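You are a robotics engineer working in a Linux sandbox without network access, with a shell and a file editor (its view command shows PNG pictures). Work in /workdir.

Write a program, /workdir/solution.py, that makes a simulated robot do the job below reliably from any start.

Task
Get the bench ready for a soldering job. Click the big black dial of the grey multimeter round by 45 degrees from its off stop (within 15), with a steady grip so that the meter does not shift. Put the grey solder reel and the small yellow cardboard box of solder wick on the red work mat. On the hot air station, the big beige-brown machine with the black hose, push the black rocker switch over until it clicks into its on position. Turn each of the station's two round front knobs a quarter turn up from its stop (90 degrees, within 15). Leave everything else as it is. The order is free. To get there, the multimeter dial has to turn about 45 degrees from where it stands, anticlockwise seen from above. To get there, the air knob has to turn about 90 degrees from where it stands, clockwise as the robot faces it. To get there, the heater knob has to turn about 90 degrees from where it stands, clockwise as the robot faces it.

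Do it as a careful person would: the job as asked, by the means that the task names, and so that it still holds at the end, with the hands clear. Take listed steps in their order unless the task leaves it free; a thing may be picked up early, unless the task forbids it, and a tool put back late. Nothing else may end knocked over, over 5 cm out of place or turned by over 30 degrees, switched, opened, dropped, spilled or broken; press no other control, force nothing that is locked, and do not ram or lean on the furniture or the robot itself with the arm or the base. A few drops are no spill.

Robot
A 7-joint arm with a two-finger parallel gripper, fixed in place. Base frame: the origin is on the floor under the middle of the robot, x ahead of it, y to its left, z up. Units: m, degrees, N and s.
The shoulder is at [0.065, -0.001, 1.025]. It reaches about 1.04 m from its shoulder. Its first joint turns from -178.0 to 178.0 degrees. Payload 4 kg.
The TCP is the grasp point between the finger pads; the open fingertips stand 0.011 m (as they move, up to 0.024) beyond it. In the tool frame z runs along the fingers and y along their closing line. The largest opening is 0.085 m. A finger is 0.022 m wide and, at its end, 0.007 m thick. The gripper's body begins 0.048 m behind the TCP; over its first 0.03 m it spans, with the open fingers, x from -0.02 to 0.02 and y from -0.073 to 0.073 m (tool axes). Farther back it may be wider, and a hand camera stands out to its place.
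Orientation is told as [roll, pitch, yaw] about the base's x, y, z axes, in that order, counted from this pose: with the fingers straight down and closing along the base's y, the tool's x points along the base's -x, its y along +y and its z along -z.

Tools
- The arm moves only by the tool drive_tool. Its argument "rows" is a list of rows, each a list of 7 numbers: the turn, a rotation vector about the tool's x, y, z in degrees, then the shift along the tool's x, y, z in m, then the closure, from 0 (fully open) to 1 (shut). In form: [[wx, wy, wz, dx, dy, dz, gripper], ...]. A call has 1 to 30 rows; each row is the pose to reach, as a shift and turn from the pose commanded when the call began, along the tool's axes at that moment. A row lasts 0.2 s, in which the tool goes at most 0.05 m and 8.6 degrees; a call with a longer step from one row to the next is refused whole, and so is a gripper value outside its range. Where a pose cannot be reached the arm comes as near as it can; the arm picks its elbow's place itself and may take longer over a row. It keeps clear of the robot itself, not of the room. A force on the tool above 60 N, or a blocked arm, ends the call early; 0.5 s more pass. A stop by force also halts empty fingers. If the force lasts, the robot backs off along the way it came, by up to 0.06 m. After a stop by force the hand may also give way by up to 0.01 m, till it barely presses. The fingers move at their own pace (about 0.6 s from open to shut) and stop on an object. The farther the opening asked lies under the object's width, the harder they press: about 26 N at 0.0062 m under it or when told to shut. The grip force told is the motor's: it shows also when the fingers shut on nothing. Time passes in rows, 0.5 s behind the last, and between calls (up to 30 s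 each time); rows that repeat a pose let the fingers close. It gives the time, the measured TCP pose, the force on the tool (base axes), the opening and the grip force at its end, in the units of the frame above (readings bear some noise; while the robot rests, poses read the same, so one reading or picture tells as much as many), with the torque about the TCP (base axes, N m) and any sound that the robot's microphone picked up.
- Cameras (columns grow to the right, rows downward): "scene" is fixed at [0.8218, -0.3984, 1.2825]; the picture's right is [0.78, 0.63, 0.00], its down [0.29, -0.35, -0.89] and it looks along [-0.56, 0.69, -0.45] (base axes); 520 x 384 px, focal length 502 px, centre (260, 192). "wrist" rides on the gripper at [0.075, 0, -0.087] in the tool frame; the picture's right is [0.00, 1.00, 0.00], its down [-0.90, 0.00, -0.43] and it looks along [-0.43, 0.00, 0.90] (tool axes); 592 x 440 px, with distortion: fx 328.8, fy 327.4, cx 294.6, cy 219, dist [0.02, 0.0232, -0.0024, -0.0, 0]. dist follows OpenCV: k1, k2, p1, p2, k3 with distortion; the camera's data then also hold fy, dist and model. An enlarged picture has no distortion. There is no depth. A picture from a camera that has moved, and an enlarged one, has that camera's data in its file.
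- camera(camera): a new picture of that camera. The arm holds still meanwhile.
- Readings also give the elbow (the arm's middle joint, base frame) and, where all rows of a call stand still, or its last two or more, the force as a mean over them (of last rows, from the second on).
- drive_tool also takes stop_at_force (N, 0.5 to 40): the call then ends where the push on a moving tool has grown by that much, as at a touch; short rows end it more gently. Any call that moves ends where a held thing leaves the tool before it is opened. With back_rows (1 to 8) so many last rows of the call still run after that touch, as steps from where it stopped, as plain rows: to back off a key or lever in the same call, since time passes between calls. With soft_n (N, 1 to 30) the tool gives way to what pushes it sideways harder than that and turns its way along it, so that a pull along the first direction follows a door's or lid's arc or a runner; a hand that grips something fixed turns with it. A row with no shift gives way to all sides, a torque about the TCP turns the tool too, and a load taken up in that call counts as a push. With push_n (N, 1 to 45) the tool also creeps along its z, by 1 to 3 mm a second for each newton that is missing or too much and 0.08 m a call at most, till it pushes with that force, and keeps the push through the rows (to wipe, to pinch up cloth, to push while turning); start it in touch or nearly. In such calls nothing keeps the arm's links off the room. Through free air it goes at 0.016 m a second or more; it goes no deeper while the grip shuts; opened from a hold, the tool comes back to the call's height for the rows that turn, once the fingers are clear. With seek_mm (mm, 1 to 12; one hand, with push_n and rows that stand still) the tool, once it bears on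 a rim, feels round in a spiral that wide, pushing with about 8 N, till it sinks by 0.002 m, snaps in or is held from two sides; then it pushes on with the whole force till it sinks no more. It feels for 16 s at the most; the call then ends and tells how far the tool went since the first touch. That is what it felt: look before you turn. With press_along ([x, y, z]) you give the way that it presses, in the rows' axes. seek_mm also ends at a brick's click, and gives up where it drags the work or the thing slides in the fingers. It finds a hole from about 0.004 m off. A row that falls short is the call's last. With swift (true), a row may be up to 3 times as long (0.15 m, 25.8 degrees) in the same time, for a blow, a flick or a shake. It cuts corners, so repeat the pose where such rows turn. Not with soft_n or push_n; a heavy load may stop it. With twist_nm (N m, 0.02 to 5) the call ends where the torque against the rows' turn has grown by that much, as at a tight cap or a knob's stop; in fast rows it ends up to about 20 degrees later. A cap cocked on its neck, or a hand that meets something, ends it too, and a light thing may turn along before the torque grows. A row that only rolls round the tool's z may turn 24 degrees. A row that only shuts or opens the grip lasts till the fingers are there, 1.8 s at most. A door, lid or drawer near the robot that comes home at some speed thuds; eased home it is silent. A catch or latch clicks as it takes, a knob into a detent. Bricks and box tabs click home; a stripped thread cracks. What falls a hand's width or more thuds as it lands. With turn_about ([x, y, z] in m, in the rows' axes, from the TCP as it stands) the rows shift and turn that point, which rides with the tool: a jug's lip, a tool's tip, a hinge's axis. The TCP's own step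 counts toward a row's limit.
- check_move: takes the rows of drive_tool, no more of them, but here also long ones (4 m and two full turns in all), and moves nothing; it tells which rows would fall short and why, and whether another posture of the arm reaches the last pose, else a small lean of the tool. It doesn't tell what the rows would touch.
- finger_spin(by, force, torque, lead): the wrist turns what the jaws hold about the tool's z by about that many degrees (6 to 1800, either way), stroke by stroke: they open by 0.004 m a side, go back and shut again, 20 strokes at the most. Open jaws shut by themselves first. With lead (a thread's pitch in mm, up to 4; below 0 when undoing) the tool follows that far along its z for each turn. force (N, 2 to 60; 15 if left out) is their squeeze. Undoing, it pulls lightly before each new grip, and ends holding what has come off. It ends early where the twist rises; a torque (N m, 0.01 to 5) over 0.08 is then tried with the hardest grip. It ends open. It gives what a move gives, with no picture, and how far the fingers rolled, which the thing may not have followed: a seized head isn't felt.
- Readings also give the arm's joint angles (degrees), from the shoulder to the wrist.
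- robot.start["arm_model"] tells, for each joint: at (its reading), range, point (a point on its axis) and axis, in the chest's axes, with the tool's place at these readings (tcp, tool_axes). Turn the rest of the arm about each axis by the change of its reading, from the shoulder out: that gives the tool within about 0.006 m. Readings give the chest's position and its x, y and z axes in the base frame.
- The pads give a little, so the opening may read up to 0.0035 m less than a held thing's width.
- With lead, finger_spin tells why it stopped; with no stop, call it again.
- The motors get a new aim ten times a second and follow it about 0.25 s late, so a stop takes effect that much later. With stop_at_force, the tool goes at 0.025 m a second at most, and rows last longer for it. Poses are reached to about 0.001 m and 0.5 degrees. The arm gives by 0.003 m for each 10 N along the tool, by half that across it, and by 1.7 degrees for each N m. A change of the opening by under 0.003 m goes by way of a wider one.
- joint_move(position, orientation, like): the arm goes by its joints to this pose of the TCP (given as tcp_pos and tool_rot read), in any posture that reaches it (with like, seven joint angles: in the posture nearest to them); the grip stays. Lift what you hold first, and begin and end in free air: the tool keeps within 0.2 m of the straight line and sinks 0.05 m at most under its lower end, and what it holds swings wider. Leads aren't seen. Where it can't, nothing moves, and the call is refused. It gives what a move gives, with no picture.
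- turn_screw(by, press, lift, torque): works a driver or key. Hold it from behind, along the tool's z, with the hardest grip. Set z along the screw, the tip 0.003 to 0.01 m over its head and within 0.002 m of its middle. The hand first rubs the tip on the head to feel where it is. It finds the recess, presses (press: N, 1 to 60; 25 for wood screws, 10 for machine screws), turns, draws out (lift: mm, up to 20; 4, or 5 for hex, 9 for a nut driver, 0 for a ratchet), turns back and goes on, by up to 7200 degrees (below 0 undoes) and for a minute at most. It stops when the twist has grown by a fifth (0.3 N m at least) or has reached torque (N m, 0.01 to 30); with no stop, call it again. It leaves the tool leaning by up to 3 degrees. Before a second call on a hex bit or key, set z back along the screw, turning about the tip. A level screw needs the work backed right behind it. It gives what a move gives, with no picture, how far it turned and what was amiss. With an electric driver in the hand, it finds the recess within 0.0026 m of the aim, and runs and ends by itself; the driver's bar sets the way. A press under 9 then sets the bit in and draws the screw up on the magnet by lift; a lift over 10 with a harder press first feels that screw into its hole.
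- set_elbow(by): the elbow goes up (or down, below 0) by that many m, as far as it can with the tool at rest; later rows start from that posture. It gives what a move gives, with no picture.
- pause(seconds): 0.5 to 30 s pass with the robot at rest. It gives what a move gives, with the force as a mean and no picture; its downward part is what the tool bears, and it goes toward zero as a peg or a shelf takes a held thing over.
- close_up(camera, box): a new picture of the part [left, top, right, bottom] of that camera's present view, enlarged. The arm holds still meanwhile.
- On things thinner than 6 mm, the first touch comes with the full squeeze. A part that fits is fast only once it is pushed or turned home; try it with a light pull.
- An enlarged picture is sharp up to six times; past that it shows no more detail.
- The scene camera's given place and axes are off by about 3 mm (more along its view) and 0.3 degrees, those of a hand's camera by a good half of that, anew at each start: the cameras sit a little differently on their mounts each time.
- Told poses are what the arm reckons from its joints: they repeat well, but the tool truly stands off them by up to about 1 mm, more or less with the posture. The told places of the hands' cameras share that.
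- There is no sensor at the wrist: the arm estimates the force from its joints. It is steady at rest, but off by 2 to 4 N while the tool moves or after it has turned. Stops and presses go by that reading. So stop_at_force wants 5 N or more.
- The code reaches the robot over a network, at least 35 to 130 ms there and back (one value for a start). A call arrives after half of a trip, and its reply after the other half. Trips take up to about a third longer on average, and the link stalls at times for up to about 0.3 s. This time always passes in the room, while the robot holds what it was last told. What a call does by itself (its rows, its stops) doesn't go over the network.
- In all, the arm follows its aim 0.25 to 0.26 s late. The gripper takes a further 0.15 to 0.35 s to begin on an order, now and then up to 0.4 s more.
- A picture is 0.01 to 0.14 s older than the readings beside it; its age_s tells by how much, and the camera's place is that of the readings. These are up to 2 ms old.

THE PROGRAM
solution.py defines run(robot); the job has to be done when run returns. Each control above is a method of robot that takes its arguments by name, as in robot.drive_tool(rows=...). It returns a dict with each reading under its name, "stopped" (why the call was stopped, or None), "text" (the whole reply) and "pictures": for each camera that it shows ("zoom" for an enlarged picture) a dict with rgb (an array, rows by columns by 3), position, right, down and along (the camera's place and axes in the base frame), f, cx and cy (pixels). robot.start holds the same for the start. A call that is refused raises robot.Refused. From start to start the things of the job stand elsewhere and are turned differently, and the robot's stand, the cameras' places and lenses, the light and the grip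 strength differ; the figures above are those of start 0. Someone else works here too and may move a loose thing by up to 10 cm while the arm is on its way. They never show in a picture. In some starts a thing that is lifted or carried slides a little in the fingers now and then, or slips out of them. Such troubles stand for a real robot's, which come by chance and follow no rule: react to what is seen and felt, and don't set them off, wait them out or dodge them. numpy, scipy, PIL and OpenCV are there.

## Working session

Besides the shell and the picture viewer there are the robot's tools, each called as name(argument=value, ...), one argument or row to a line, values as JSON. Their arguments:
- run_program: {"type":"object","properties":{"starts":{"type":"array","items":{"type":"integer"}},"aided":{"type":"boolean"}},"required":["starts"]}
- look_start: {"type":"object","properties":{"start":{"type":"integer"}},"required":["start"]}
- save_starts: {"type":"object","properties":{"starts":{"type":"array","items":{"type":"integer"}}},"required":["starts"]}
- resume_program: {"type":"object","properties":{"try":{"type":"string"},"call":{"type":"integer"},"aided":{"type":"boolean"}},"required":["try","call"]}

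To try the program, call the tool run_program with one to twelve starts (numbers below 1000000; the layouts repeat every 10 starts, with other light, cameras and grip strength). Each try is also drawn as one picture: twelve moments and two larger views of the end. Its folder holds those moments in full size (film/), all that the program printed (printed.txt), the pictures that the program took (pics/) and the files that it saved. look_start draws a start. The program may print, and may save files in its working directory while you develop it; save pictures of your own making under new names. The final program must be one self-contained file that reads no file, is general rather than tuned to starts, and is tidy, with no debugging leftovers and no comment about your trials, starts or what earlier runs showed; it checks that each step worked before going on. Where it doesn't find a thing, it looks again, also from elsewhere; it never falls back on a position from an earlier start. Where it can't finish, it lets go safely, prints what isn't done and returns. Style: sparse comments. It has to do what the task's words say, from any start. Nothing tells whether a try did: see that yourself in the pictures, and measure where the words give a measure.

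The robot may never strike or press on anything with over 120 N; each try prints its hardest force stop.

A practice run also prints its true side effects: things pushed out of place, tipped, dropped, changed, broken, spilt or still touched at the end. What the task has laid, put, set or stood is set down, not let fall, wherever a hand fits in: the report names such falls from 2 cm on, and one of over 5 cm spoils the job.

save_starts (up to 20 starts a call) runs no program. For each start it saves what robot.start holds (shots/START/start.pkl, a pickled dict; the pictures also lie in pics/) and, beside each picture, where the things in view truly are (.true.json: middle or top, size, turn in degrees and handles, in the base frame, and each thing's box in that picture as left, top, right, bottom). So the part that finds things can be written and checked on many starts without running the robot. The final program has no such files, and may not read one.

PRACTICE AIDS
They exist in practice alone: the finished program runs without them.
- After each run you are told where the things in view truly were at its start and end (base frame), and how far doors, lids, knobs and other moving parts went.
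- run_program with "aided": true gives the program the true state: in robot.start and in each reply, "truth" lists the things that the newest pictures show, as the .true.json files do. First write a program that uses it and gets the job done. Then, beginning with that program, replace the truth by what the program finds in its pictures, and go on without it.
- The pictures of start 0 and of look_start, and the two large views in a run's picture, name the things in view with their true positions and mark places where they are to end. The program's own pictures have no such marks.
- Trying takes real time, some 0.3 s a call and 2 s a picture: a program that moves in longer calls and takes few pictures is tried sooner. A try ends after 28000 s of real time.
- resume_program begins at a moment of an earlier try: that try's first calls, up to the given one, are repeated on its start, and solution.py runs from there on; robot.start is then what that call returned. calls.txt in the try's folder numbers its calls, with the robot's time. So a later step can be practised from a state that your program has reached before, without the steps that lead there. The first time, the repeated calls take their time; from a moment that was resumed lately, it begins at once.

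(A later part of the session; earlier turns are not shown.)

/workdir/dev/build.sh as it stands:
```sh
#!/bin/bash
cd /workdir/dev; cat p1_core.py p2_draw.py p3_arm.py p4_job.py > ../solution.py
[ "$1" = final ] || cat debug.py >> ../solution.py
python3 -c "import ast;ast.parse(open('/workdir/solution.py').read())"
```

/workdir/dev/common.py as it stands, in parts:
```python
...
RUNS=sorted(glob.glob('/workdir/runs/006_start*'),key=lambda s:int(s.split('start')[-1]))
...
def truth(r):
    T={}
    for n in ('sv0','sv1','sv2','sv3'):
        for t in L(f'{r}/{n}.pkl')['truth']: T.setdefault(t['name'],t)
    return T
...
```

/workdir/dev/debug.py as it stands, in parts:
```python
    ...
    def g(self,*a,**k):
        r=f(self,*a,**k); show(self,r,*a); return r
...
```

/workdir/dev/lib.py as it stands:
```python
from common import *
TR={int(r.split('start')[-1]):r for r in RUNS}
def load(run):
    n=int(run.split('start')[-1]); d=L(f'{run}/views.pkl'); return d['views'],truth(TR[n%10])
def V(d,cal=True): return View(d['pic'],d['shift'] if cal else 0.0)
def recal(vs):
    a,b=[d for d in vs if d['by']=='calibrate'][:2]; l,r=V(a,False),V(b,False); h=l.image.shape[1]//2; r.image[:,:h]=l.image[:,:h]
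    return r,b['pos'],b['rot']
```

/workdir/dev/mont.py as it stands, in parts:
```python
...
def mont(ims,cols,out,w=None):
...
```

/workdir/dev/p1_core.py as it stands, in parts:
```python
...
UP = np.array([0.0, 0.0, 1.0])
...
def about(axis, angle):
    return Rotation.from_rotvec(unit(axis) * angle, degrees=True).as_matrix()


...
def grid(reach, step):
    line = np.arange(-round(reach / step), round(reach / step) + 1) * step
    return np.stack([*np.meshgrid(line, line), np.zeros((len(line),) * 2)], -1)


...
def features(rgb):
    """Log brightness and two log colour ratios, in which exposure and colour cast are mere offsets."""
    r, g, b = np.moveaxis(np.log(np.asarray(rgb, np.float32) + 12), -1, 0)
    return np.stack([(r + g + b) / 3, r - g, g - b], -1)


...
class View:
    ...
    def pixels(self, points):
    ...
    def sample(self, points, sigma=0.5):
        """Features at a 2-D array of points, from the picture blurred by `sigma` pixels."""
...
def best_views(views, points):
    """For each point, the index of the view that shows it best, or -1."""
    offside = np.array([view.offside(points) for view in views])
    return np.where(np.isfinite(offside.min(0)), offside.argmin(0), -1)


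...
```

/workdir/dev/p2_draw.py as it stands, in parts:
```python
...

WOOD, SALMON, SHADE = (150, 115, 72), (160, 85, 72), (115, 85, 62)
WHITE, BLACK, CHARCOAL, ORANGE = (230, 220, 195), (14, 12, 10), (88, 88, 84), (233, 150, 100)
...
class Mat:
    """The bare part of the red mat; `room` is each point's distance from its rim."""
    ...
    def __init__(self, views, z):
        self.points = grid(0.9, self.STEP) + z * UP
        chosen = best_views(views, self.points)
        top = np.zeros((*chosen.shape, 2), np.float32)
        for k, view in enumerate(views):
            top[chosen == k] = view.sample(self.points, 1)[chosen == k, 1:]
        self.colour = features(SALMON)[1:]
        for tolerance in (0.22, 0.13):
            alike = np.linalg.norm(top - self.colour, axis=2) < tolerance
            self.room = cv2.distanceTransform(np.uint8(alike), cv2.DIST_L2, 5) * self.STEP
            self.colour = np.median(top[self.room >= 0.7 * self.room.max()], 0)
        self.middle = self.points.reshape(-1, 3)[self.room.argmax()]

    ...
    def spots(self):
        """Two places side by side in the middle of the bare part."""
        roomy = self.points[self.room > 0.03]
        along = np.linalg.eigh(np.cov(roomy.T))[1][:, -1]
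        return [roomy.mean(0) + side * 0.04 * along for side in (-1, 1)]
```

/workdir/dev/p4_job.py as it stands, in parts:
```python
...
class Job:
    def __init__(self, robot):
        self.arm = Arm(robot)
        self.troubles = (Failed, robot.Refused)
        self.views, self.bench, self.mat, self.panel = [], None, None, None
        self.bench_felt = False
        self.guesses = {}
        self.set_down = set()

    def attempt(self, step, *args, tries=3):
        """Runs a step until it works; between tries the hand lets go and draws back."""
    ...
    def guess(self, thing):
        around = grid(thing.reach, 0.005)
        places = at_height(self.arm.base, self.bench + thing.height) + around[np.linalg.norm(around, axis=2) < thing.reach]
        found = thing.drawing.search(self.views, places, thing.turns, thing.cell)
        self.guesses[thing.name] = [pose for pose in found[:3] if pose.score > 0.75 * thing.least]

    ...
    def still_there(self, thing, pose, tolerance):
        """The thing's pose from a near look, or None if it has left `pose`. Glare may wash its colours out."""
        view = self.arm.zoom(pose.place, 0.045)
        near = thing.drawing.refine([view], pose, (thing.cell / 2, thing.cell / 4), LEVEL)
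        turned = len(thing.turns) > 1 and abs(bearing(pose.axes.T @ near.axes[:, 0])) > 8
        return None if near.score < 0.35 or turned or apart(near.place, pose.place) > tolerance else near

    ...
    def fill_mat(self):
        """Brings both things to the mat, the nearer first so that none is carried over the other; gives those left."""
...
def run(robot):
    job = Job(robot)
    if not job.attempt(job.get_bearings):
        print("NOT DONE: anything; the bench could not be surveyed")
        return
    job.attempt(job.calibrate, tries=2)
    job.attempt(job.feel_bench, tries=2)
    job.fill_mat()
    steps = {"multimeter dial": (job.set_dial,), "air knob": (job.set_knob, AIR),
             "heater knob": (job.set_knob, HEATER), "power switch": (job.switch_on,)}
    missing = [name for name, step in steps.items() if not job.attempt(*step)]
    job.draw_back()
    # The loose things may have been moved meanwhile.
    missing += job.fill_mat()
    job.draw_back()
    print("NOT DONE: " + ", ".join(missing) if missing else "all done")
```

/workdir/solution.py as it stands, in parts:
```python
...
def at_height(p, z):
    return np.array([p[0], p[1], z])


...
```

View /workdir/runs/013_start271/film.png

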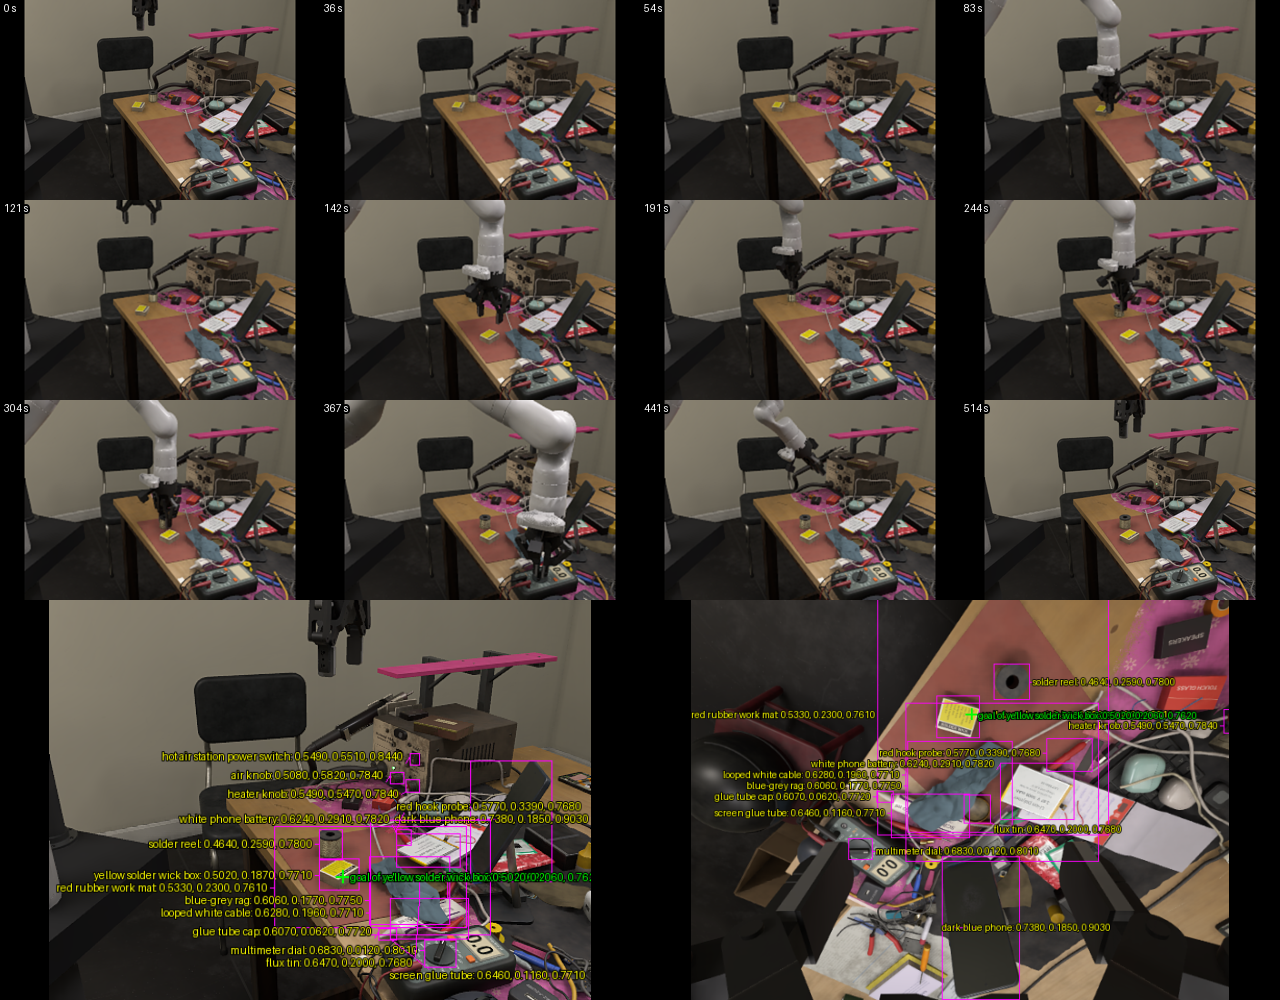

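```bash
cd /workdir/dev; cat > t.py <<'E'
from lib import *
import re
T=truth(RUNS[0]); print({k:v for k,v in T['red work mat'].items() if k!='box'}, T['red rubber work mat']['size'])
for run in sorted(glob.glob('/workdir/runs/01[0-9]*')):
    if not glob.glob(run+'/views.pkl'): continue
    vs,T=load(run); views=[V(d) for d in vs[:7]]; m=Mat(views,0.765); g=T['red work mat']; c=np.array(g.get('top') or g['centre']); R=about(UP,-45)
    wood=views[0].sample((c+R@(-0.2,-0.02,0)+grid(0.01,0.005)))[...,1:].reshape(-1,2); wood=np.median(wood,0)
    print(run[-8:],'mat-salmon',np.round(m.colour-features(SALMON)[1:],2),'wood %.2f'%np.linalg.norm(wood-features(SALMON)[1:]),'room %.3f'%m.room.max(),[np.round(R.T@(s-c)*1000)[:2].astype(int).tolist() for s in m.spots()])
E
python3 t.py
```

```text
{'name': 'red work mat', 'top': [0.396, 0.242, 0.762], 'size': [0.22, 0.13], 'yaw': -45.0} [0.289, 0.23, 0.002]
0_start1 mat-salmon [-0.16 -0.05] wood 0.46 room 0.075 [[17, -11], [-60, 12]]
0_start2 mat-salmon [-0.12  0.02] wood 0.44 room 0.076 [[19, -10], [-58, 14]]
0_start3 mat-salmon [-0.08  0.  ] wood 0.46 room 0.076 [[17, -11], [-60, 13]]
0_start4 mat-salmon [-0.11  0.02] wood 0.44 room 0.074 [[19, -13], [-57, 11]]
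0_start6 mat-salmon [-0.03  0.06] wood 0.39 room 0.076 [[20, -12], [-56, 12]]
start100 mat-salmon [-0.14  0.01] wood 0.44 room 0.076 [[19, -13], [-58, 11]]
start105 mat-salmon [-0.11 -0.02] wood 0.43 room 0.076 [[16, -13], [-61, 11]]
start107 mat-salmon [-0.14  0.02] wood 0.45 room 0.076 [[18, -14], [-59, 10]]
start108 mat-salmon [-0.02  0.07] wood 0.39 room 0.075 [[17, -13], [-59, 12]]
start109 mat-salmon [-0.13 -0.01] wood 0.44 room 0.076 [[17, -11], [-59, 13]]
start107 mat-salmon [-0.14  0.02] wood 0.45 room 0.076 [[17, -14], [-59, 10]]
start109 mat-salmon [-0.14 -0.01] wood 0.44 room 0.076 [[17, -11], [-59, 12]]
start111 mat-salmon [-0.1  0. ] wood 0.41 room 0.076 [[16, -15], [-61, 7]]
start113 mat-salmon [-0.02  0.09] wood 0.41 room 0.074 [[15, -13], [-61, 11]]
start202 mat-salmon [-0.09 -0.  ] wood 0.42 room 0.076 [[15, -13], [-61, 11]]
start214 mat-salmon [-0.04  0.06] wood 0.38 room 0.075 [[18, -12], [-58, 12]]
start226 mat-salmon [-0.1   0.07] wood 0.47 room 0.076 [[-74, 22], [-1, -12]]
start238 mat-salmon [-0.15  0.01] wood 0.46 room 0.076 [[15, -14], [-61, 10]]
start240 mat-salmon [-0.18 -0.06] wood 0.47 room 0.076 [[17, -11], [-60, 12]]
start255 mat-salmon [-0.13 -0.02] wood 0.43 room 0.076 [[16, -13], [-61, 10]]
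start263 mat-salmon [-0.04  0.05] wood 0.40 room 0.075 [[18, -15], [-59, 9]]
start271 mat-salmon [-0.13 -0.04] wood 0.43 room 0.075 [[14, -12], [-63, 11]]
```

```bash
cd /workdir/dev; python3 - <<'E'
s=open('p2_draw.py').read()
s=s.replace("WOOD, SALMON, SHADE = (150, 115, 72), (160, 85, 72), (115, 85, 62)","WOOD, SALMON, SHADE = (150, 115, 72), (150, 89, 74), (115, 85, 62)")
s=s.replace('''        for tolerance in (0.22, 0.13):
''','''        for tolerance in (0.19, 0.14):
''')
s=s.replace('''            self.colour = np.median(top[self.room >= 0.7 * self.room.max()], 0)
''','''            if alike.any():
                self.colour = np.median(top[self.room >= 0.7 * self.room.max()], 0)
''')
open('p2_draw.py','w').write(s)
E
cat > t.py <<'E'
from lib import *
W=[];ims=[];S=[]
for run in sorted(glob.glob('/workdir/runs/01[0-9]*')):
    vs,T=load(run); views=[V(d) for d in vs[:7]]; m=Mat(views,0.765); g=T['red work mat']; c=np.array(g['top']); R=about(UP,-45)
    P=c+R@(-0.2,-0.02,0)+grid(0.01,0.005); k=best_views(views,P[2,2][None])[0]
    W.append(np.median(views[k].sample(P)[...,1:].reshape(-1,2),0)-m.colour)
    S.append(sorted(np.round(R.T@(s-c)*1000)[:2].astype(int).tolist() for s in m.spots()))
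    if run[-3:] in('226','240','107') and run[-12:-9]!='011':
        ch=best_views(views,m.points); top=np.zeros((*ch.shape,3),np.uint8)
        for k,d in enumerate(vs[:7]):
            u,v=views[k].pixels(m.points); top[ch==k]=cv2.remap(d['pic']['rgb'],np.float32(u),np.float32(v),1)[ch==k][:,::-1]
        e=(m.room>0)&(m.room<0.004); top[e]=(0,255,0); j,i=np.round((c[:2]+0.9)/0.003).astype(int); ims.append(cv2.resize(top[i-65:i+65,j-65:j+65][::-1],None,fx=3,fy=3,interpolation=0))
print(np.mean(W,0),np.std(W,0),'drawn',features(WOOD)[1:]-features(SALMON)[1:]); S=np.array(S); print(S.min(0),S.max(0))
mont(ims,3,'/workdir/pics/m.png')
E
python3 t.py
```

```text
[-0.29236236  0.16066657] [0.05609991 0.09835975] drawn [-0.22906685  0.25259733]
[[-74   7]
 [ -1 -15]] [[-56  22]
 [ 20 -10]]
```

View /workdir/pics/m.png

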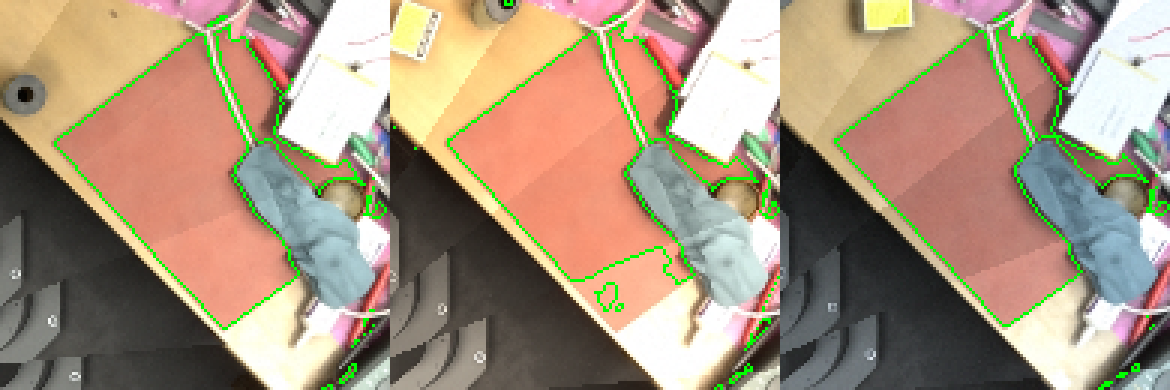

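```bash
cd /workdir/dev; python3 - <<'E'
s=open('p2_draw.py').read()
s=s.replace("WOOD, SALMON, SHADE = (150, 115, 72),","WOOD, SALMON, SHADE = (150, 122, 81),")
s=s.replace('''        for tolerance in (0.19, 0.14):
            alike = np.linalg.norm(top - self.colour, axis=2) < tolerance
''','''        # The second pass goes by the colour that the mat has in this light.
        for _ in range(2):
            alike = np.linalg.norm(top - self.colour, axis=2) < 0.19
''')
open('p2_draw.py','w').write(s)
s=open('p4_job.py').read()
s=s.replace('''        places = at_height(self.arm.base, self.bench + thing.height) + around[np.linalg.norm(around, axis=2) < thing.reach]
''','''        around = around[np.linalg.norm(around, axis=2) < thing.reach]
        places = at_height(self.arm.base, self.bench + thing.height) + around
''')
s=s.replace('''        return None if near.score < 0.35 or turned''','''        return None if near.score < 0.4 or turned''')
open('p4_job.py','w').write(s)
E
python3 t.py; ./build.sh final; cd ..; awk 'length>120{print FILENAME": "FNR": "length}' solution.py; python3 -m pyflakes solution.py 2>&1 | head; python3 - <<'E'
import re,ast
s=open('/workdir/solution.py').read(); t=ast.parse(s)
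names=[n.name for n in ast.walk(t) if isinstance(n,(ast.FunctionDef,ast.ClassDef))]+[x.id for n in t.body if isinstance(n,ast.Assign) for x in ast.walk(n.targets[0]) if isinstance(x,ast.Name)]
print('unused:',[n for n in names if len(re.findall(r'\b'+n+r'\b',s))<2]); print(len(s.split('\n')),'lines')
E
grep -n '#' solution.py; grep -nE 'open\(|pickle|truth|print' solution.py
```

```text
[-0.2919352   0.16082095] [0.05636961 0.09851462] drawn [-0.2827196  0.2044673]
[[-62   7]
 [ 13 -15]] [[-56  15]
 [ 20  -9]]
python3.13: No module named pyflakes
unused: ['run']
893 lines
19:# An open finger's rounded end as it shows in pictures: half its width, its inner and outer y, and its z.
29:# ---------------------------------------------------------------- geometry
80:# ---------------------------------------------------------------- pictures
193:# ---------------------------------------------------------------- drawings
300:# height: of the drawing's origin over the bench; reach: how far off the arm can work on it;
301:# cell: the grain of the search; least: the score that confirms it.
312:# The meter's face, from the middle of the dial's disc, with x towards the off stop.
322:# The station's front, from where the heater knob's axis meets it, with x to the right, y up and z out.
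323:# strokes: the range of the hand's roll in which it keeps clear of what lies beside the knob.
358:        # The second pass goes by the colour that the mat has in this light.
380:# ---------------------------------------------------------------- arm
494:# ---------------------------------------------------------------- the job
537:    # -- finding things
604:            # With the elbow out to the right, the wrist keeps off its limit and the arm off the robot's stand.
634:    # -- the reel and the wick box
684:        # High enough that the thing cannot drag however far it slides in the fingers, and no higher.
728:    # -- the multimeter
771:            # Pressed onto the bench, the meter does not turn along with its dial.
778:    # -- the hot air station
889:    # The loose things may have been moved meanwhile.
521:                print(f"{step.__name__}: {trouble}")
535:            print(f"drawing back: {trouble}")
758:                    print("the multimeter has shifted")
880:        print("NOT DONE: anything; the bench could not be surveyed")
892:    print("NOT DONE: " + ", ".join(missing) if missing else "all done")
```

```bash
cd /workdir/dev; python3 - <<'E'
s=open('p4_job.py').read()
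s=s.replace('''                    print("the multimeter has shifted")
''','''                    self.faults.append("keeping the multimeter still")
''')
s=s.replace('''        self.set_down = set()
''','''        self.set_down = set()
        self.faults = []
''')
s=s.replace("    missing += job.fill_mat()\n","    missing += job.fill_mat() + job.faults\n")
open('p4_job.py','w').write(s)
E
./build.sh final; tail -20 ../solution.py; md5sum ../solution.py
```

```text
        if not self.lamps_lit():
            raise Failed("the station's lamps stay dark")


def run(robot):
    job = Job(robot)
    if not job.attempt(job.get_bearings):
        print("NOT DONE: anything; the bench could not be surveyed")
        return
    job.attempt(job.calibrate, tries=2)
    job.attempt(job.feel_bench, tries=2)
    job.fill_mat()
    steps = {"multimeter dial": (job.set_dial,), "air knob": (job.set_knob, AIR),
             "heater knob": (job.set_knob, HEATER), "power switch": (job.switch_on,)}
    missing = [name for name, step in steps.items() if not job.attempt(*step)]
    job.draw_back()
    # The loose things may have been moved meanwhile.
    missing += job.fill_mat() + job.faults
    job.draw_back()
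    print("NOT DONE: " + ", ".join(missing) if missing else "all done")
ce10169c05eb43db31d0d47a6adb9279  ../solution.py
```

run_program(
  starts=[4170,5281,6392,7403,8514],
)

```text
start 4170: the program ran to its end; ended at 312 s after 168 calls; force stops 0; side effects: none; picture: runs/014_start4170/film.png
truly, at the start (base frame, m): multimeter dial middle [0.577, 0.047, 0.801], turned to 0.0 degrees (shut 0.0, open 225.0); solder reel middle [0.19, 0.438, 0.778], turned -17.0 degrees; red work mat top [0.396, 0.242, 0.762], turned -45.0 degrees; yellow solder wick box middle [0.303, 0.424, 0.769], turned 94.0 degrees; hot air station power switch middle [0.443, 0.586, 0.843], turned to -11.0 degrees (shut -11.0, open 11.0); air knob middle [0.402, 0.617, 0.784], turned to 0.0 degrees (shut 0.0, open 240.0); heater knob middle [0.443, 0.582, 0.784], turned to 0.0 degrees (shut 0.0, open 240.0); dark blue phone middle [0.632, 0.22, 0.903], turned -75.0 degrees; glue tube cap middle [0.501, 0.097, 0.772], turned -126.0 degrees; blue-grey rag middle [0.5, 0.213, 0.775], its own corners [[0.433, 0.263, 0.774], [0.517, 0.137, 0.778], [0.576, 0.162, 0.769], [0.469, 0.294, 0.77]], 86% lying open; multimeter hold button middle [0.586, 0.081, 0.799], slid to -0.0 (shut 0.0, open 0.002); screen glue tube middle [0.54, 0.151, 0.771], turned -126.0 degrees; black test lead middle [0.512, 0.001, 0.787]; looped white cable middle [0.522, 0.231, 0.771]; black test probe middle [0.574, 0.11, 0.769], turned -136.0 degrees; red rubber work mat middle [0.427, 0.265, 0.761], turned -45.0 degrees
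truly, at the end (base frame, m): multimeter dial middle [0.578, 0.046, 0.801], turned to 44.7 degrees (shut 0.0, open 225.0); solder reel middle [0.365, 0.293, 0.78], turned -47.0 degrees; red work mat top [0.396, 0.242, 0.762], turned -45.0 degrees; yellow solder wick box middle [0.402, 0.222, 0.771], turned 67.0 degrees; hot air station power switch middle [0.443, 0.586, 0.844], turned to 11.0 degrees (shut -11.0, open 11.0); air knob middle [0.402, 0.617, 0.784], turned to 90.7 degrees (shut 0.0, open 240.0); heater knob middle [0.443, 0.582, 0.784], turned to 90.4 degrees (shut 0.0, open 240.0); dark blue phone middle [0.632, 0.22, 0.903], turned -75.0 degrees; blue-grey rag middle [0.5, 0.213, 0.775], its own corners [[0.433, 0.263, 0.775], [0.517, 0.137, 0.778], [0.576, 0.162, 0.769], [0.469, 0.294, 0.77]], 86% lying open; red rubber work mat middle [0.427, 0.265, 0.761], turned -45.0 degrees; looped white cable middle [0.522, 0.231, 0.771]; white phone battery middle [0.518, 0.327, 0.782], turned -119.0 degrees; flux tin middle [0.541, 0.236, 0.768], turned -45.0 degrees; glue tube cap middle [0.501, 0.097, 0.772], turned -126.0 degrees; screen glue tube middle [0.54, 0.151, 0.771], turned -126.0 degrees; red hook probe middle [0.471, 0.374, 0.768], turned -55.0 degrees
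truly, parts that move: multimeter dial turns from 0 (shut) to 225 (open) degrees: 0 at the start, 0 to 44.7 on the way, 44.7 at the end; hot air station power switch turns from -11 (shut) to 11 (open) degrees: -11 at the start, -11 to 11 on the way, 11 at the end; air knob turns from 0 (shut) to 240 (open) degrees: 0 at the start, 0 to 90.7 on the way, 90.7 at the end; heater knob turns from 0 (shut) to 240 (open) degrees: 0 at the start, 0 to 90.4 on the way, 90.4 at the end; multimeter hold button slides from 0 (shut) to 2 (open) mm: -0 at the start, -0 to -0 on the way, -0 at the end; multimeter light button slides from 0 (shut) to 2 (open) mm: -0 at the start, -0 to -0 on the way, -0 at the end; left mouse button turns from 0 (shut) to 1 (open) degrees: -0 at the start, -0 to -0 on the way, -0 at the end; right mouse button turns from 0 (shut) to 1 (open) degrees: -0 at the start, -0 to -0 on the way, -0 at the end
all done

start 5281: the program ran to its end; ended at 339 s after 170 calls; force stops 0; side effects: none; picture: runs/014_start5281/film.png
truly, at the start (base frame, m): multimeter dial middle [0.683, 0.011, 0.801], turned to 0.0 degrees (shut 0.0, open 225.0); solder reel middle [0.347, 0.452, 0.778], turned -48.0 degrees; red work mat top [0.502, 0.206, 0.762], turned -45.0 degrees; yellow solder wick box middle [0.321, 0.361, 0.769], turned 9.0 degrees; hot air station power switch middle [0.549, 0.551, 0.843], turned to -11.0 degrees (shut -11.0, open 11.0); air knob middle [0.508, 0.582, 0.784], turned to 0.0 degrees (shut 0.0, open 240.0); heater knob middle [0.549, 0.547, 0.784], turned to 0.0 degrees (shut 0.0, open 240.0)
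truly, at the end (base frame, m): multimeter dial middle [0.683, 0.012, 0.801], turned to 44.9 degrees (shut 0.0, open 225.0); solder reel middle [0.466, 0.256, 0.78], turned -73.0 degrees; red work mat top [0.502, 0.207, 0.762], turned -45.0 degrees; yellow solder wick box middle [0.504, 0.185, 0.771], turned -23.0 degrees; hot air station power switch middle [0.55, 0.55, 0.844], turned to 11.0 degrees (shut -11.0, open 11.0); air knob middle [0.509, 0.582, 0.784], turned to 91.7 degrees (shut 0.0, open 240.0); heater knob middle [0.549, 0.547, 0.784], turned to 91.0 degrees (shut 0.0, open 240.0); dark blue phone middle [0.738, 0.185, 0.903], turned -75.0 degrees; blue-grey rag middle [0.606, 0.177, 0.775], its own corners [[0.539, 0.227, 0.775], [0.623, 0.102, 0.778], [0.682, 0.127, 0.769], [0.575, 0.259, 0.77]], 86% lying open; red rubber work mat middle [0.533, 0.23, 0.761], turned -45.0 degrees; looped white cable middle [0.628, 0.196, 0.771]; white phone battery middle [0.624, 0.291, 0.782], turned -119.0 degrees; flux tin middle [0.647, 0.2, 0.768], turned -45.0 degrees; glue tube cap middle [0.607, 0.062, 0.772], turned -126.0 degrees; screen glue tube middle [0.646, 0.116, 0.771], turned -126.0 degrees; red hook probe middle [0.577, 0.339, 0.768], turned -55.0 degrees
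truly, parts that move: multimeter dial turns from 0 (shut) to 225 (open) degrees: 0 at the start, 0 to 44.9 on the way, 44.9 at the end; hot air station power switch turns from -11 (shut) to 11 (open) degrees: -11 at the start, -11 to 11 on the way, 11 at the end; air knob turns from 0 (shut) to 240 (open) degrees: 0 at the start, 0 to 91.7 on the way, 91.7 at the end; heater knob turns from 0 (shut) to 240 (open) degrees: 0 at the start, 0 to 91.1 on the way, 91 at the end; multimeter hold button slides from 0 (shut) to 2 (open) mm: -0 at the start, -0 to -0 on the way, -0 at the end; battery connector turns from 0 (shut) to 70 (open) degrees: 40 at the start, 40 to 40 on the way, 40 at the end; left mouse button turns from 0 (shut) to 1 (open) degrees: -0 at the start, -0 to -0 on the way, -0 at the end; right mouse button turns from 0 (shut) to 1 (open) degrees: -0 at the start, -0 to -0 on the way, -0 at the end
all done

start 6392: the program ran to its end; ended at 285 s after 168 calls; force stops 0; side effects: none; picture: runs/014_start6392/film.png
truly, at the start (base frame, m): multimeter dial middle [0.612, 0.011, 0.801], turned to 0.0 degrees (shut 0.0, open 225.0); solder reel middle [0.27, 0.365, 0.778], turned 12.0 degrees; red work mat top [0.432, 0.206, 0.762], turned -45.0 degrees; yellow solder wick box middle [0.208, 0.39, 0.769], turned -37.0 degrees; hot air station power switch middle [0.479, 0.551, 0.843], turned to -11.0 degrees (shut -11.0, open 11.0); air knob middle [0.438, 0.582, 0.784], turned to 0.0 degrees (shut 0.0, open 240.0); heater knob middle [0.478, 0.547, 0.784], turned to 0.0 degrees (shut 0.0, open 240.0); dark blue phone middle [0.668, 0.185, 0.903], turned -75.0 degrees; red rubber work mat middle [0.462, 0.229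, 0.761], turned -45.0 degrees; blue-grey rag middle [0.535, 0.177, 0.775], its own corners [[0.469, 0.227, 0.774], [0.552, 0.102, 0.778], [0.611, 0.126, 0.769], [0.504, 0.259, 0.77]], 86% lying open; glue tube cap middle [0.537, 0.062, 0.772], turned -126.0 degrees; looped white cable middle [0.557, 0.196, 0.771]; white phone battery middle [0.553, 0.291, 0.782], turned -119.0 degrees; screen glue tube middle [0.575, 0.116, 0.771], turned -126.0 degrees; flux tin middle [0.576, 0.2, 0.768], turned -45.0 degrees; red hook probe middle [0.506, 0.339, 0.768], turned -55.0 degrees
truly, at the end (base frame, m): multimeter dial middle [0.613, 0.01, 0.801], turned to 45.2 degrees (shut 0.0, open 225.0); solder reel middle [0.431, 0.184, 0.78], turned -22.0 degrees; red work mat top [0.432, 0.206, 0.762], turned -45.0 degrees; yellow solder wick box middle [0.394, 0.255, 0.771], turned -74.0 degrees; hot air station power switch middle [0.479, 0.55, 0.844], turned to 11.0 degrees (shut -11.0, open 11.0); air knob middle [0.438, 0.582, 0.784], turned to 91.5 degrees (shut 0.0, open 240.0); heater knob middle [0.478, 0.547, 0.784], turned to 90.7 degrees (shut 0.0, open 240.0); dark blue phone middle [0.668, 0.185, 0.903], turned -75.0 degrees; blue-grey rag middle [0.535, 0.177, 0.775], its own corners [[0.469, 0.227, 0.775], [0.552, 0.102, 0.778], [0.611, 0.126, 0.769], [0.504, 0.259, 0.77]], 86% lying open; red rubber work mat middle [0.462, 0.229, 0.761], turned -45.0 degrees; looped white cable middle [0.557, 0.196, 0.771]; white phone battery middle [0.553, 0.291, 0.782], turned -119.0 degrees; flux tin middle [0.576, 0.2, 0.768], turned -45.0 degrees; glue tube cap middle [0.537, 0.062, 0.772], turned -126.0 degrees; screen glue tube middle [0.575, 0.116, 0.771], turned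 -126.0 degrees; red hook probe middle [0.506, 0.339, 0.768], turned -55.0 degrees
truly, parts that move: multimeter dial turns from 0 (shut) to 225 (open) degrees: 0 at the start, 0 to 45.2 on the way, 45.2 at the end; hot air station power switch turns from -11 (shut) to 11 (open) degrees: -11 at the start, -11 to 11 on the way, 11 at the end; air knob turns from 0 (shut) to 240 (open) degrees: 0 at the start, 0 to 91.5 on the way, 91.5 at the end; heater knob turns from 0 (shut) to 240 (open) degrees: 0 at the start, 0 to 90.8 on the way, 90.7 at the end; multimeter hold button slides from 0 (shut) to 2 (open) mm: -0 at the start, -0 to -0 on the way, -0 at the end; multimeter light button slides from 0 (shut) to 2 (open) mm: -0 at the start, -0 to -0 on the way, -0 at the end; left mouse button turns from 0 (shut) to 1 (open) degrees: -0 at the start, -0 to -0 on the way, -0 at the end; mouse wheel turns from 0 (shut) to 360 (open) degrees: 0 at the start, 0 to 0 on the way, 0 at the end
all done

start 7403: the program ran to its end; ended at 363 s after 185 calls; force stops 0; side effects: none; picture: runs/014_start7403/film.png
truly, at the start (base frame, m): multimeter dial middle [0.612, -0.059, 0.801], turned to 0.0 degrees (shut 0.0, open 225.0); solder reel middle [0.266, 0.253, 0.778], turned 91.0 degrees; red work mat top [0.432, 0.136, 0.762], turned -45.0 degrees; yellow solder wick box middle [0.179, 0.339, 0.769], turned 18.0 degrees; hot air station power switch middle [0.479, 0.48, 0.843], turned to -11.0 degrees (shut -11.0, open 11.0); air knob middle [0.438, 0.511, 0.784], turned to 0.0 degrees (shut 0.0, open 240.0); heater knob middle [0.478, 0.476, 0.784], turned to 0.0 degrees (shut 0.0, open 240.0); dark blue phone middle [0.668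, 0.114, 0.903], turned -75.0 degrees; black test lead middle [0.548, -0.105, 0.787]; glue tube cap middle [0.537, -0.009, 0.772], turned -126.0 degrees; multimeter hold button middle [0.621, -0.025, 0.799], slid to -0.0 (shut 0.0, open 0.002); blue-grey rag middle [0.535, 0.107, 0.775], its own corners [[0.469, 0.157, 0.774], [0.552, 0.031, 0.778], [0.611, 0.056, 0.769], [0.504, 0.188, 0.77]], 86% lying open; screen glue tube middle [0.575, 0.045, 0.771], turned -126.0 degrees; black test probe middle [0.61, 0.004, 0.769], turned -136.0 degrees; multimeter light button middle [0.647, -0.056, 0.799], slid to -0.0 (shut 0.0, open 0.002); multimeter middle [0.617, -0.055, 0.787], turned -50.0 degrees
truly, at the end (base frame, m): multimeter dial middle [0.612, -0.059, 0.801], turned to 44.7 degrees (shut 0.0, open 225.0); solder reel middle [0.436, 0.117, 0.78], turned 63.0 degrees; red work mat top [0.432, 0.136, 0.762], turned -45.0 degrees; yellow solder wick box middle [0.396, 0.19, 0.771], turned -14.0 degrees; hot air station power switch middle [0.479, 0.48, 0.844], turned to 11.0 degrees (shut -11.0, open 11.0); air knob middle [0.438, 0.511, 0.784], turned to 90.9 degrees (shut 0.0, open 240.0); heater knob middle [0.478, 0.476, 0.784], turned to 92.1 degrees (shut 0.0, open 240.0); dark blue phone middle [0.668, 0.114, 0.903], turned -75.0 degrees; blue-grey rag middle [0.535, 0.107, 0.775], its own corners [[0.469, 0.157, 0.775], [0.552, 0.031, 0.778], [0.611, 0.056, 0.769], [0.504, 0.188, 0.77]], 86% lying open; red rubber work mat middle [0.462, 0.159, 0.761], turned -45.0 degrees; looped white cable middle [0.557, 0.125, 0.771]; white phone battery middle [0.553, 0.221, 0.782], turned -119.0 degrees; flux tin middle [0.576, 0.129, 0.768], turned -45.0 degrees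; glue tube cap middle [0.537, -0.009, 0.772], turned -126.0 degrees; screen glue tube middle [0.575, 0.045, 0.771], turned -126.0 degrees; red hook probe middle [0.506, 0.268, 0.768], turned -55.0 degrees
truly, parts that move: multimeter dial turns from 0 (shut) to 225 (open) degrees: 0 at the start, 0 to 44.7 on the way, 44.7 at the end; hot air station power switch turns from -11 (shut) to 11 (open) degrees: -11 at the start, -11 to 11 on the way, 11 at the end; air knob turns from 0 (shut) to 240 (open) degrees: 0 at the start, 0 to 90.9 on the way, 90.9 at the end; heater knob turns from 0 (shut) to 240 (open) degrees: 0 at the start, 0 to 92.1 on the way, 92.1 at the end; multimeter hold button slides from 0 (shut) to 2 (open) mm: -0 at the start, -0 to -0 on the way, -0 at the end; multimeter light button slides from 0 (shut) to 2 (open) mm: -0 at the start, -0 to -0 on the way, -0 at the end; battery connector turns from 0 (shut) to 70 (open) degrees: 40 at the start, 40 to 40 on the way, 40 at the end; left mouse button turns from 0 (shut) to 1 (open) degrees: -0 at the start, -0 to -0 on the way, -0 at the end
put_on_mat: the solder wick box is no longer where it was seen
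all done

start 8514: the program ran to its end; ended at 331 s after 168 calls; force stops 0; side effects: none; picture: runs/014_start8514/film.png
truly, at the start (base frame, m): multimeter dial middle [0.612, -0.06, 0.801], turned to 0.0 degrees (shut 0.0, open 225.0); solder reel middle [0.262, 0.33, 0.778], turned -129.0 degrees; red work mat top [0.432, 0.136, 0.762], turned -45.0 degrees; yellow solder wick box middle [0.317, 0.273, 0.769], turned -36.0 degrees; hot air station power switch middle [0.479, 0.48, 0.843], turned to -11.0 degrees (shut -11.0, open 11.0); air knob middle [0.438, 0.511, 0.784], turned to 0.0 degrees (shut 0.0, open 240.0); heater knob middle [0.478, 0.476, 0.784], turned to 0.0 degrees (shut 0.0, open 240.0); red hook probe middle [0.506, 0.268, 0.768], turned -55.0 degrees; amber screw box middle [0.528, 0.516, 0.905], turned -23.0 degrees; red tape liner middle [0.481, 0.317, 0.762], turned -115.0 degrees; thin blue wire middle [0.456, 0.381, 0.773]; black spares box middle [0.373, 0.395, 0.768], turned -85.0 degrees; red rubber work mat middle [0.463, 0.159, 0.761], turned -45.0 degrees; cut-off black USB plug middle [0.506, 0.326, 0.768], turned 134.0 degrees; white phone battery middle [0.553, 0.22, 0.782], turned -119.0 degrees; graphite strip middle [0.515, 0.303, 0.761], turned -26.0 degrees
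truly, at the end (base frame, m): multimeter dial middle [0.612, -0.06, 0.801], turned to 44.8 degrees (shut 0.0, open 225.0); solder reel middle [0.399, 0.188, 0.78], turned -159.0 degrees; red work mat top [0.432, 0.136, 0.762], turned -45.0 degrees; yellow solder wick box middle [0.437, 0.115, 0.771], turned -67.0 degrees; hot air station power switch middle [0.479, 0.479, 0.844], turned to 11.0 degrees (shut -11.0, open 11.0); air knob middle [0.438, 0.511, 0.784], turned to 90.9 degrees (shut 0.0, open 240.0); heater knob middle [0.478, 0.476, 0.784], turned to 91.6 degrees (shut 0.0, open 240.0); dark blue phone middle [0.668, 0.114, 0.903], turned -75.0 degrees; blue-grey rag middle [0.535, 0.106, 0.775], its own corners [[0.469, 0.156, 0.775], [0.552, 0.031, 0.778], [0.611, 0.055, 0.769], [0.504, 0.188, 0.77]], 86% lying open; red rubber work mat middle [0.463, 0.159, 0.761], turned -45.0 degrees; looped white cable middle [0.557, 0.125, 0.771]; white phone battery middle [0.553, 0.22, 0.782], turned -119.0 degrees; flux tin middle [0.576, 0.129, 0.768], turned -45.0 degrees; glue tube cap middle [0.537, -0.009, 0.772], turned -126.0 degrees; screen glue tube middle [0.575, 0.045, 0.771], turned -126.0 degrees; red hook probe middle [0.506, 0.268, 0.768], turned -55.0 degrees
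truly, parts that move: multimeter dial turns from 0 (shut) to 225 (open) degrees: 0 at the start, 0 to 44.8 on the way, 44.8 at the end; hot air station power switch turns from -11 (shut) to 11 (open) degrees: -11 at the start, -11 to 11 on the way, 11 at the end; air knob turns from 0 (shut) to 240 (open) degrees: 0 at the start, 0 to 91 on the way, 90.9 at the end; heater knob turns from 0 (shut) to 240 (open) degrees: 0 at the start, 0 to 91.6 on the way, 91.6 at the end; multimeter hold button slides from 0 (shut) to 2 (open) mm: -0 at the start, -0 to -0 on the way, -0 at the end; multimeter light button slides from 0 (shut) to 2 (open) mm: -0 at the start, -0 to -0 on the way, -0 at the end; battery connector turns from 0 (shut) to 70 (open) degrees: 40 at the start, 40 to 40 on the way, 40 at the end; left mouse button turns from 0 (shut) to 1 (open) degrees: -0 at the start, -0 to -0 on the way, -0 at the end
all done
```

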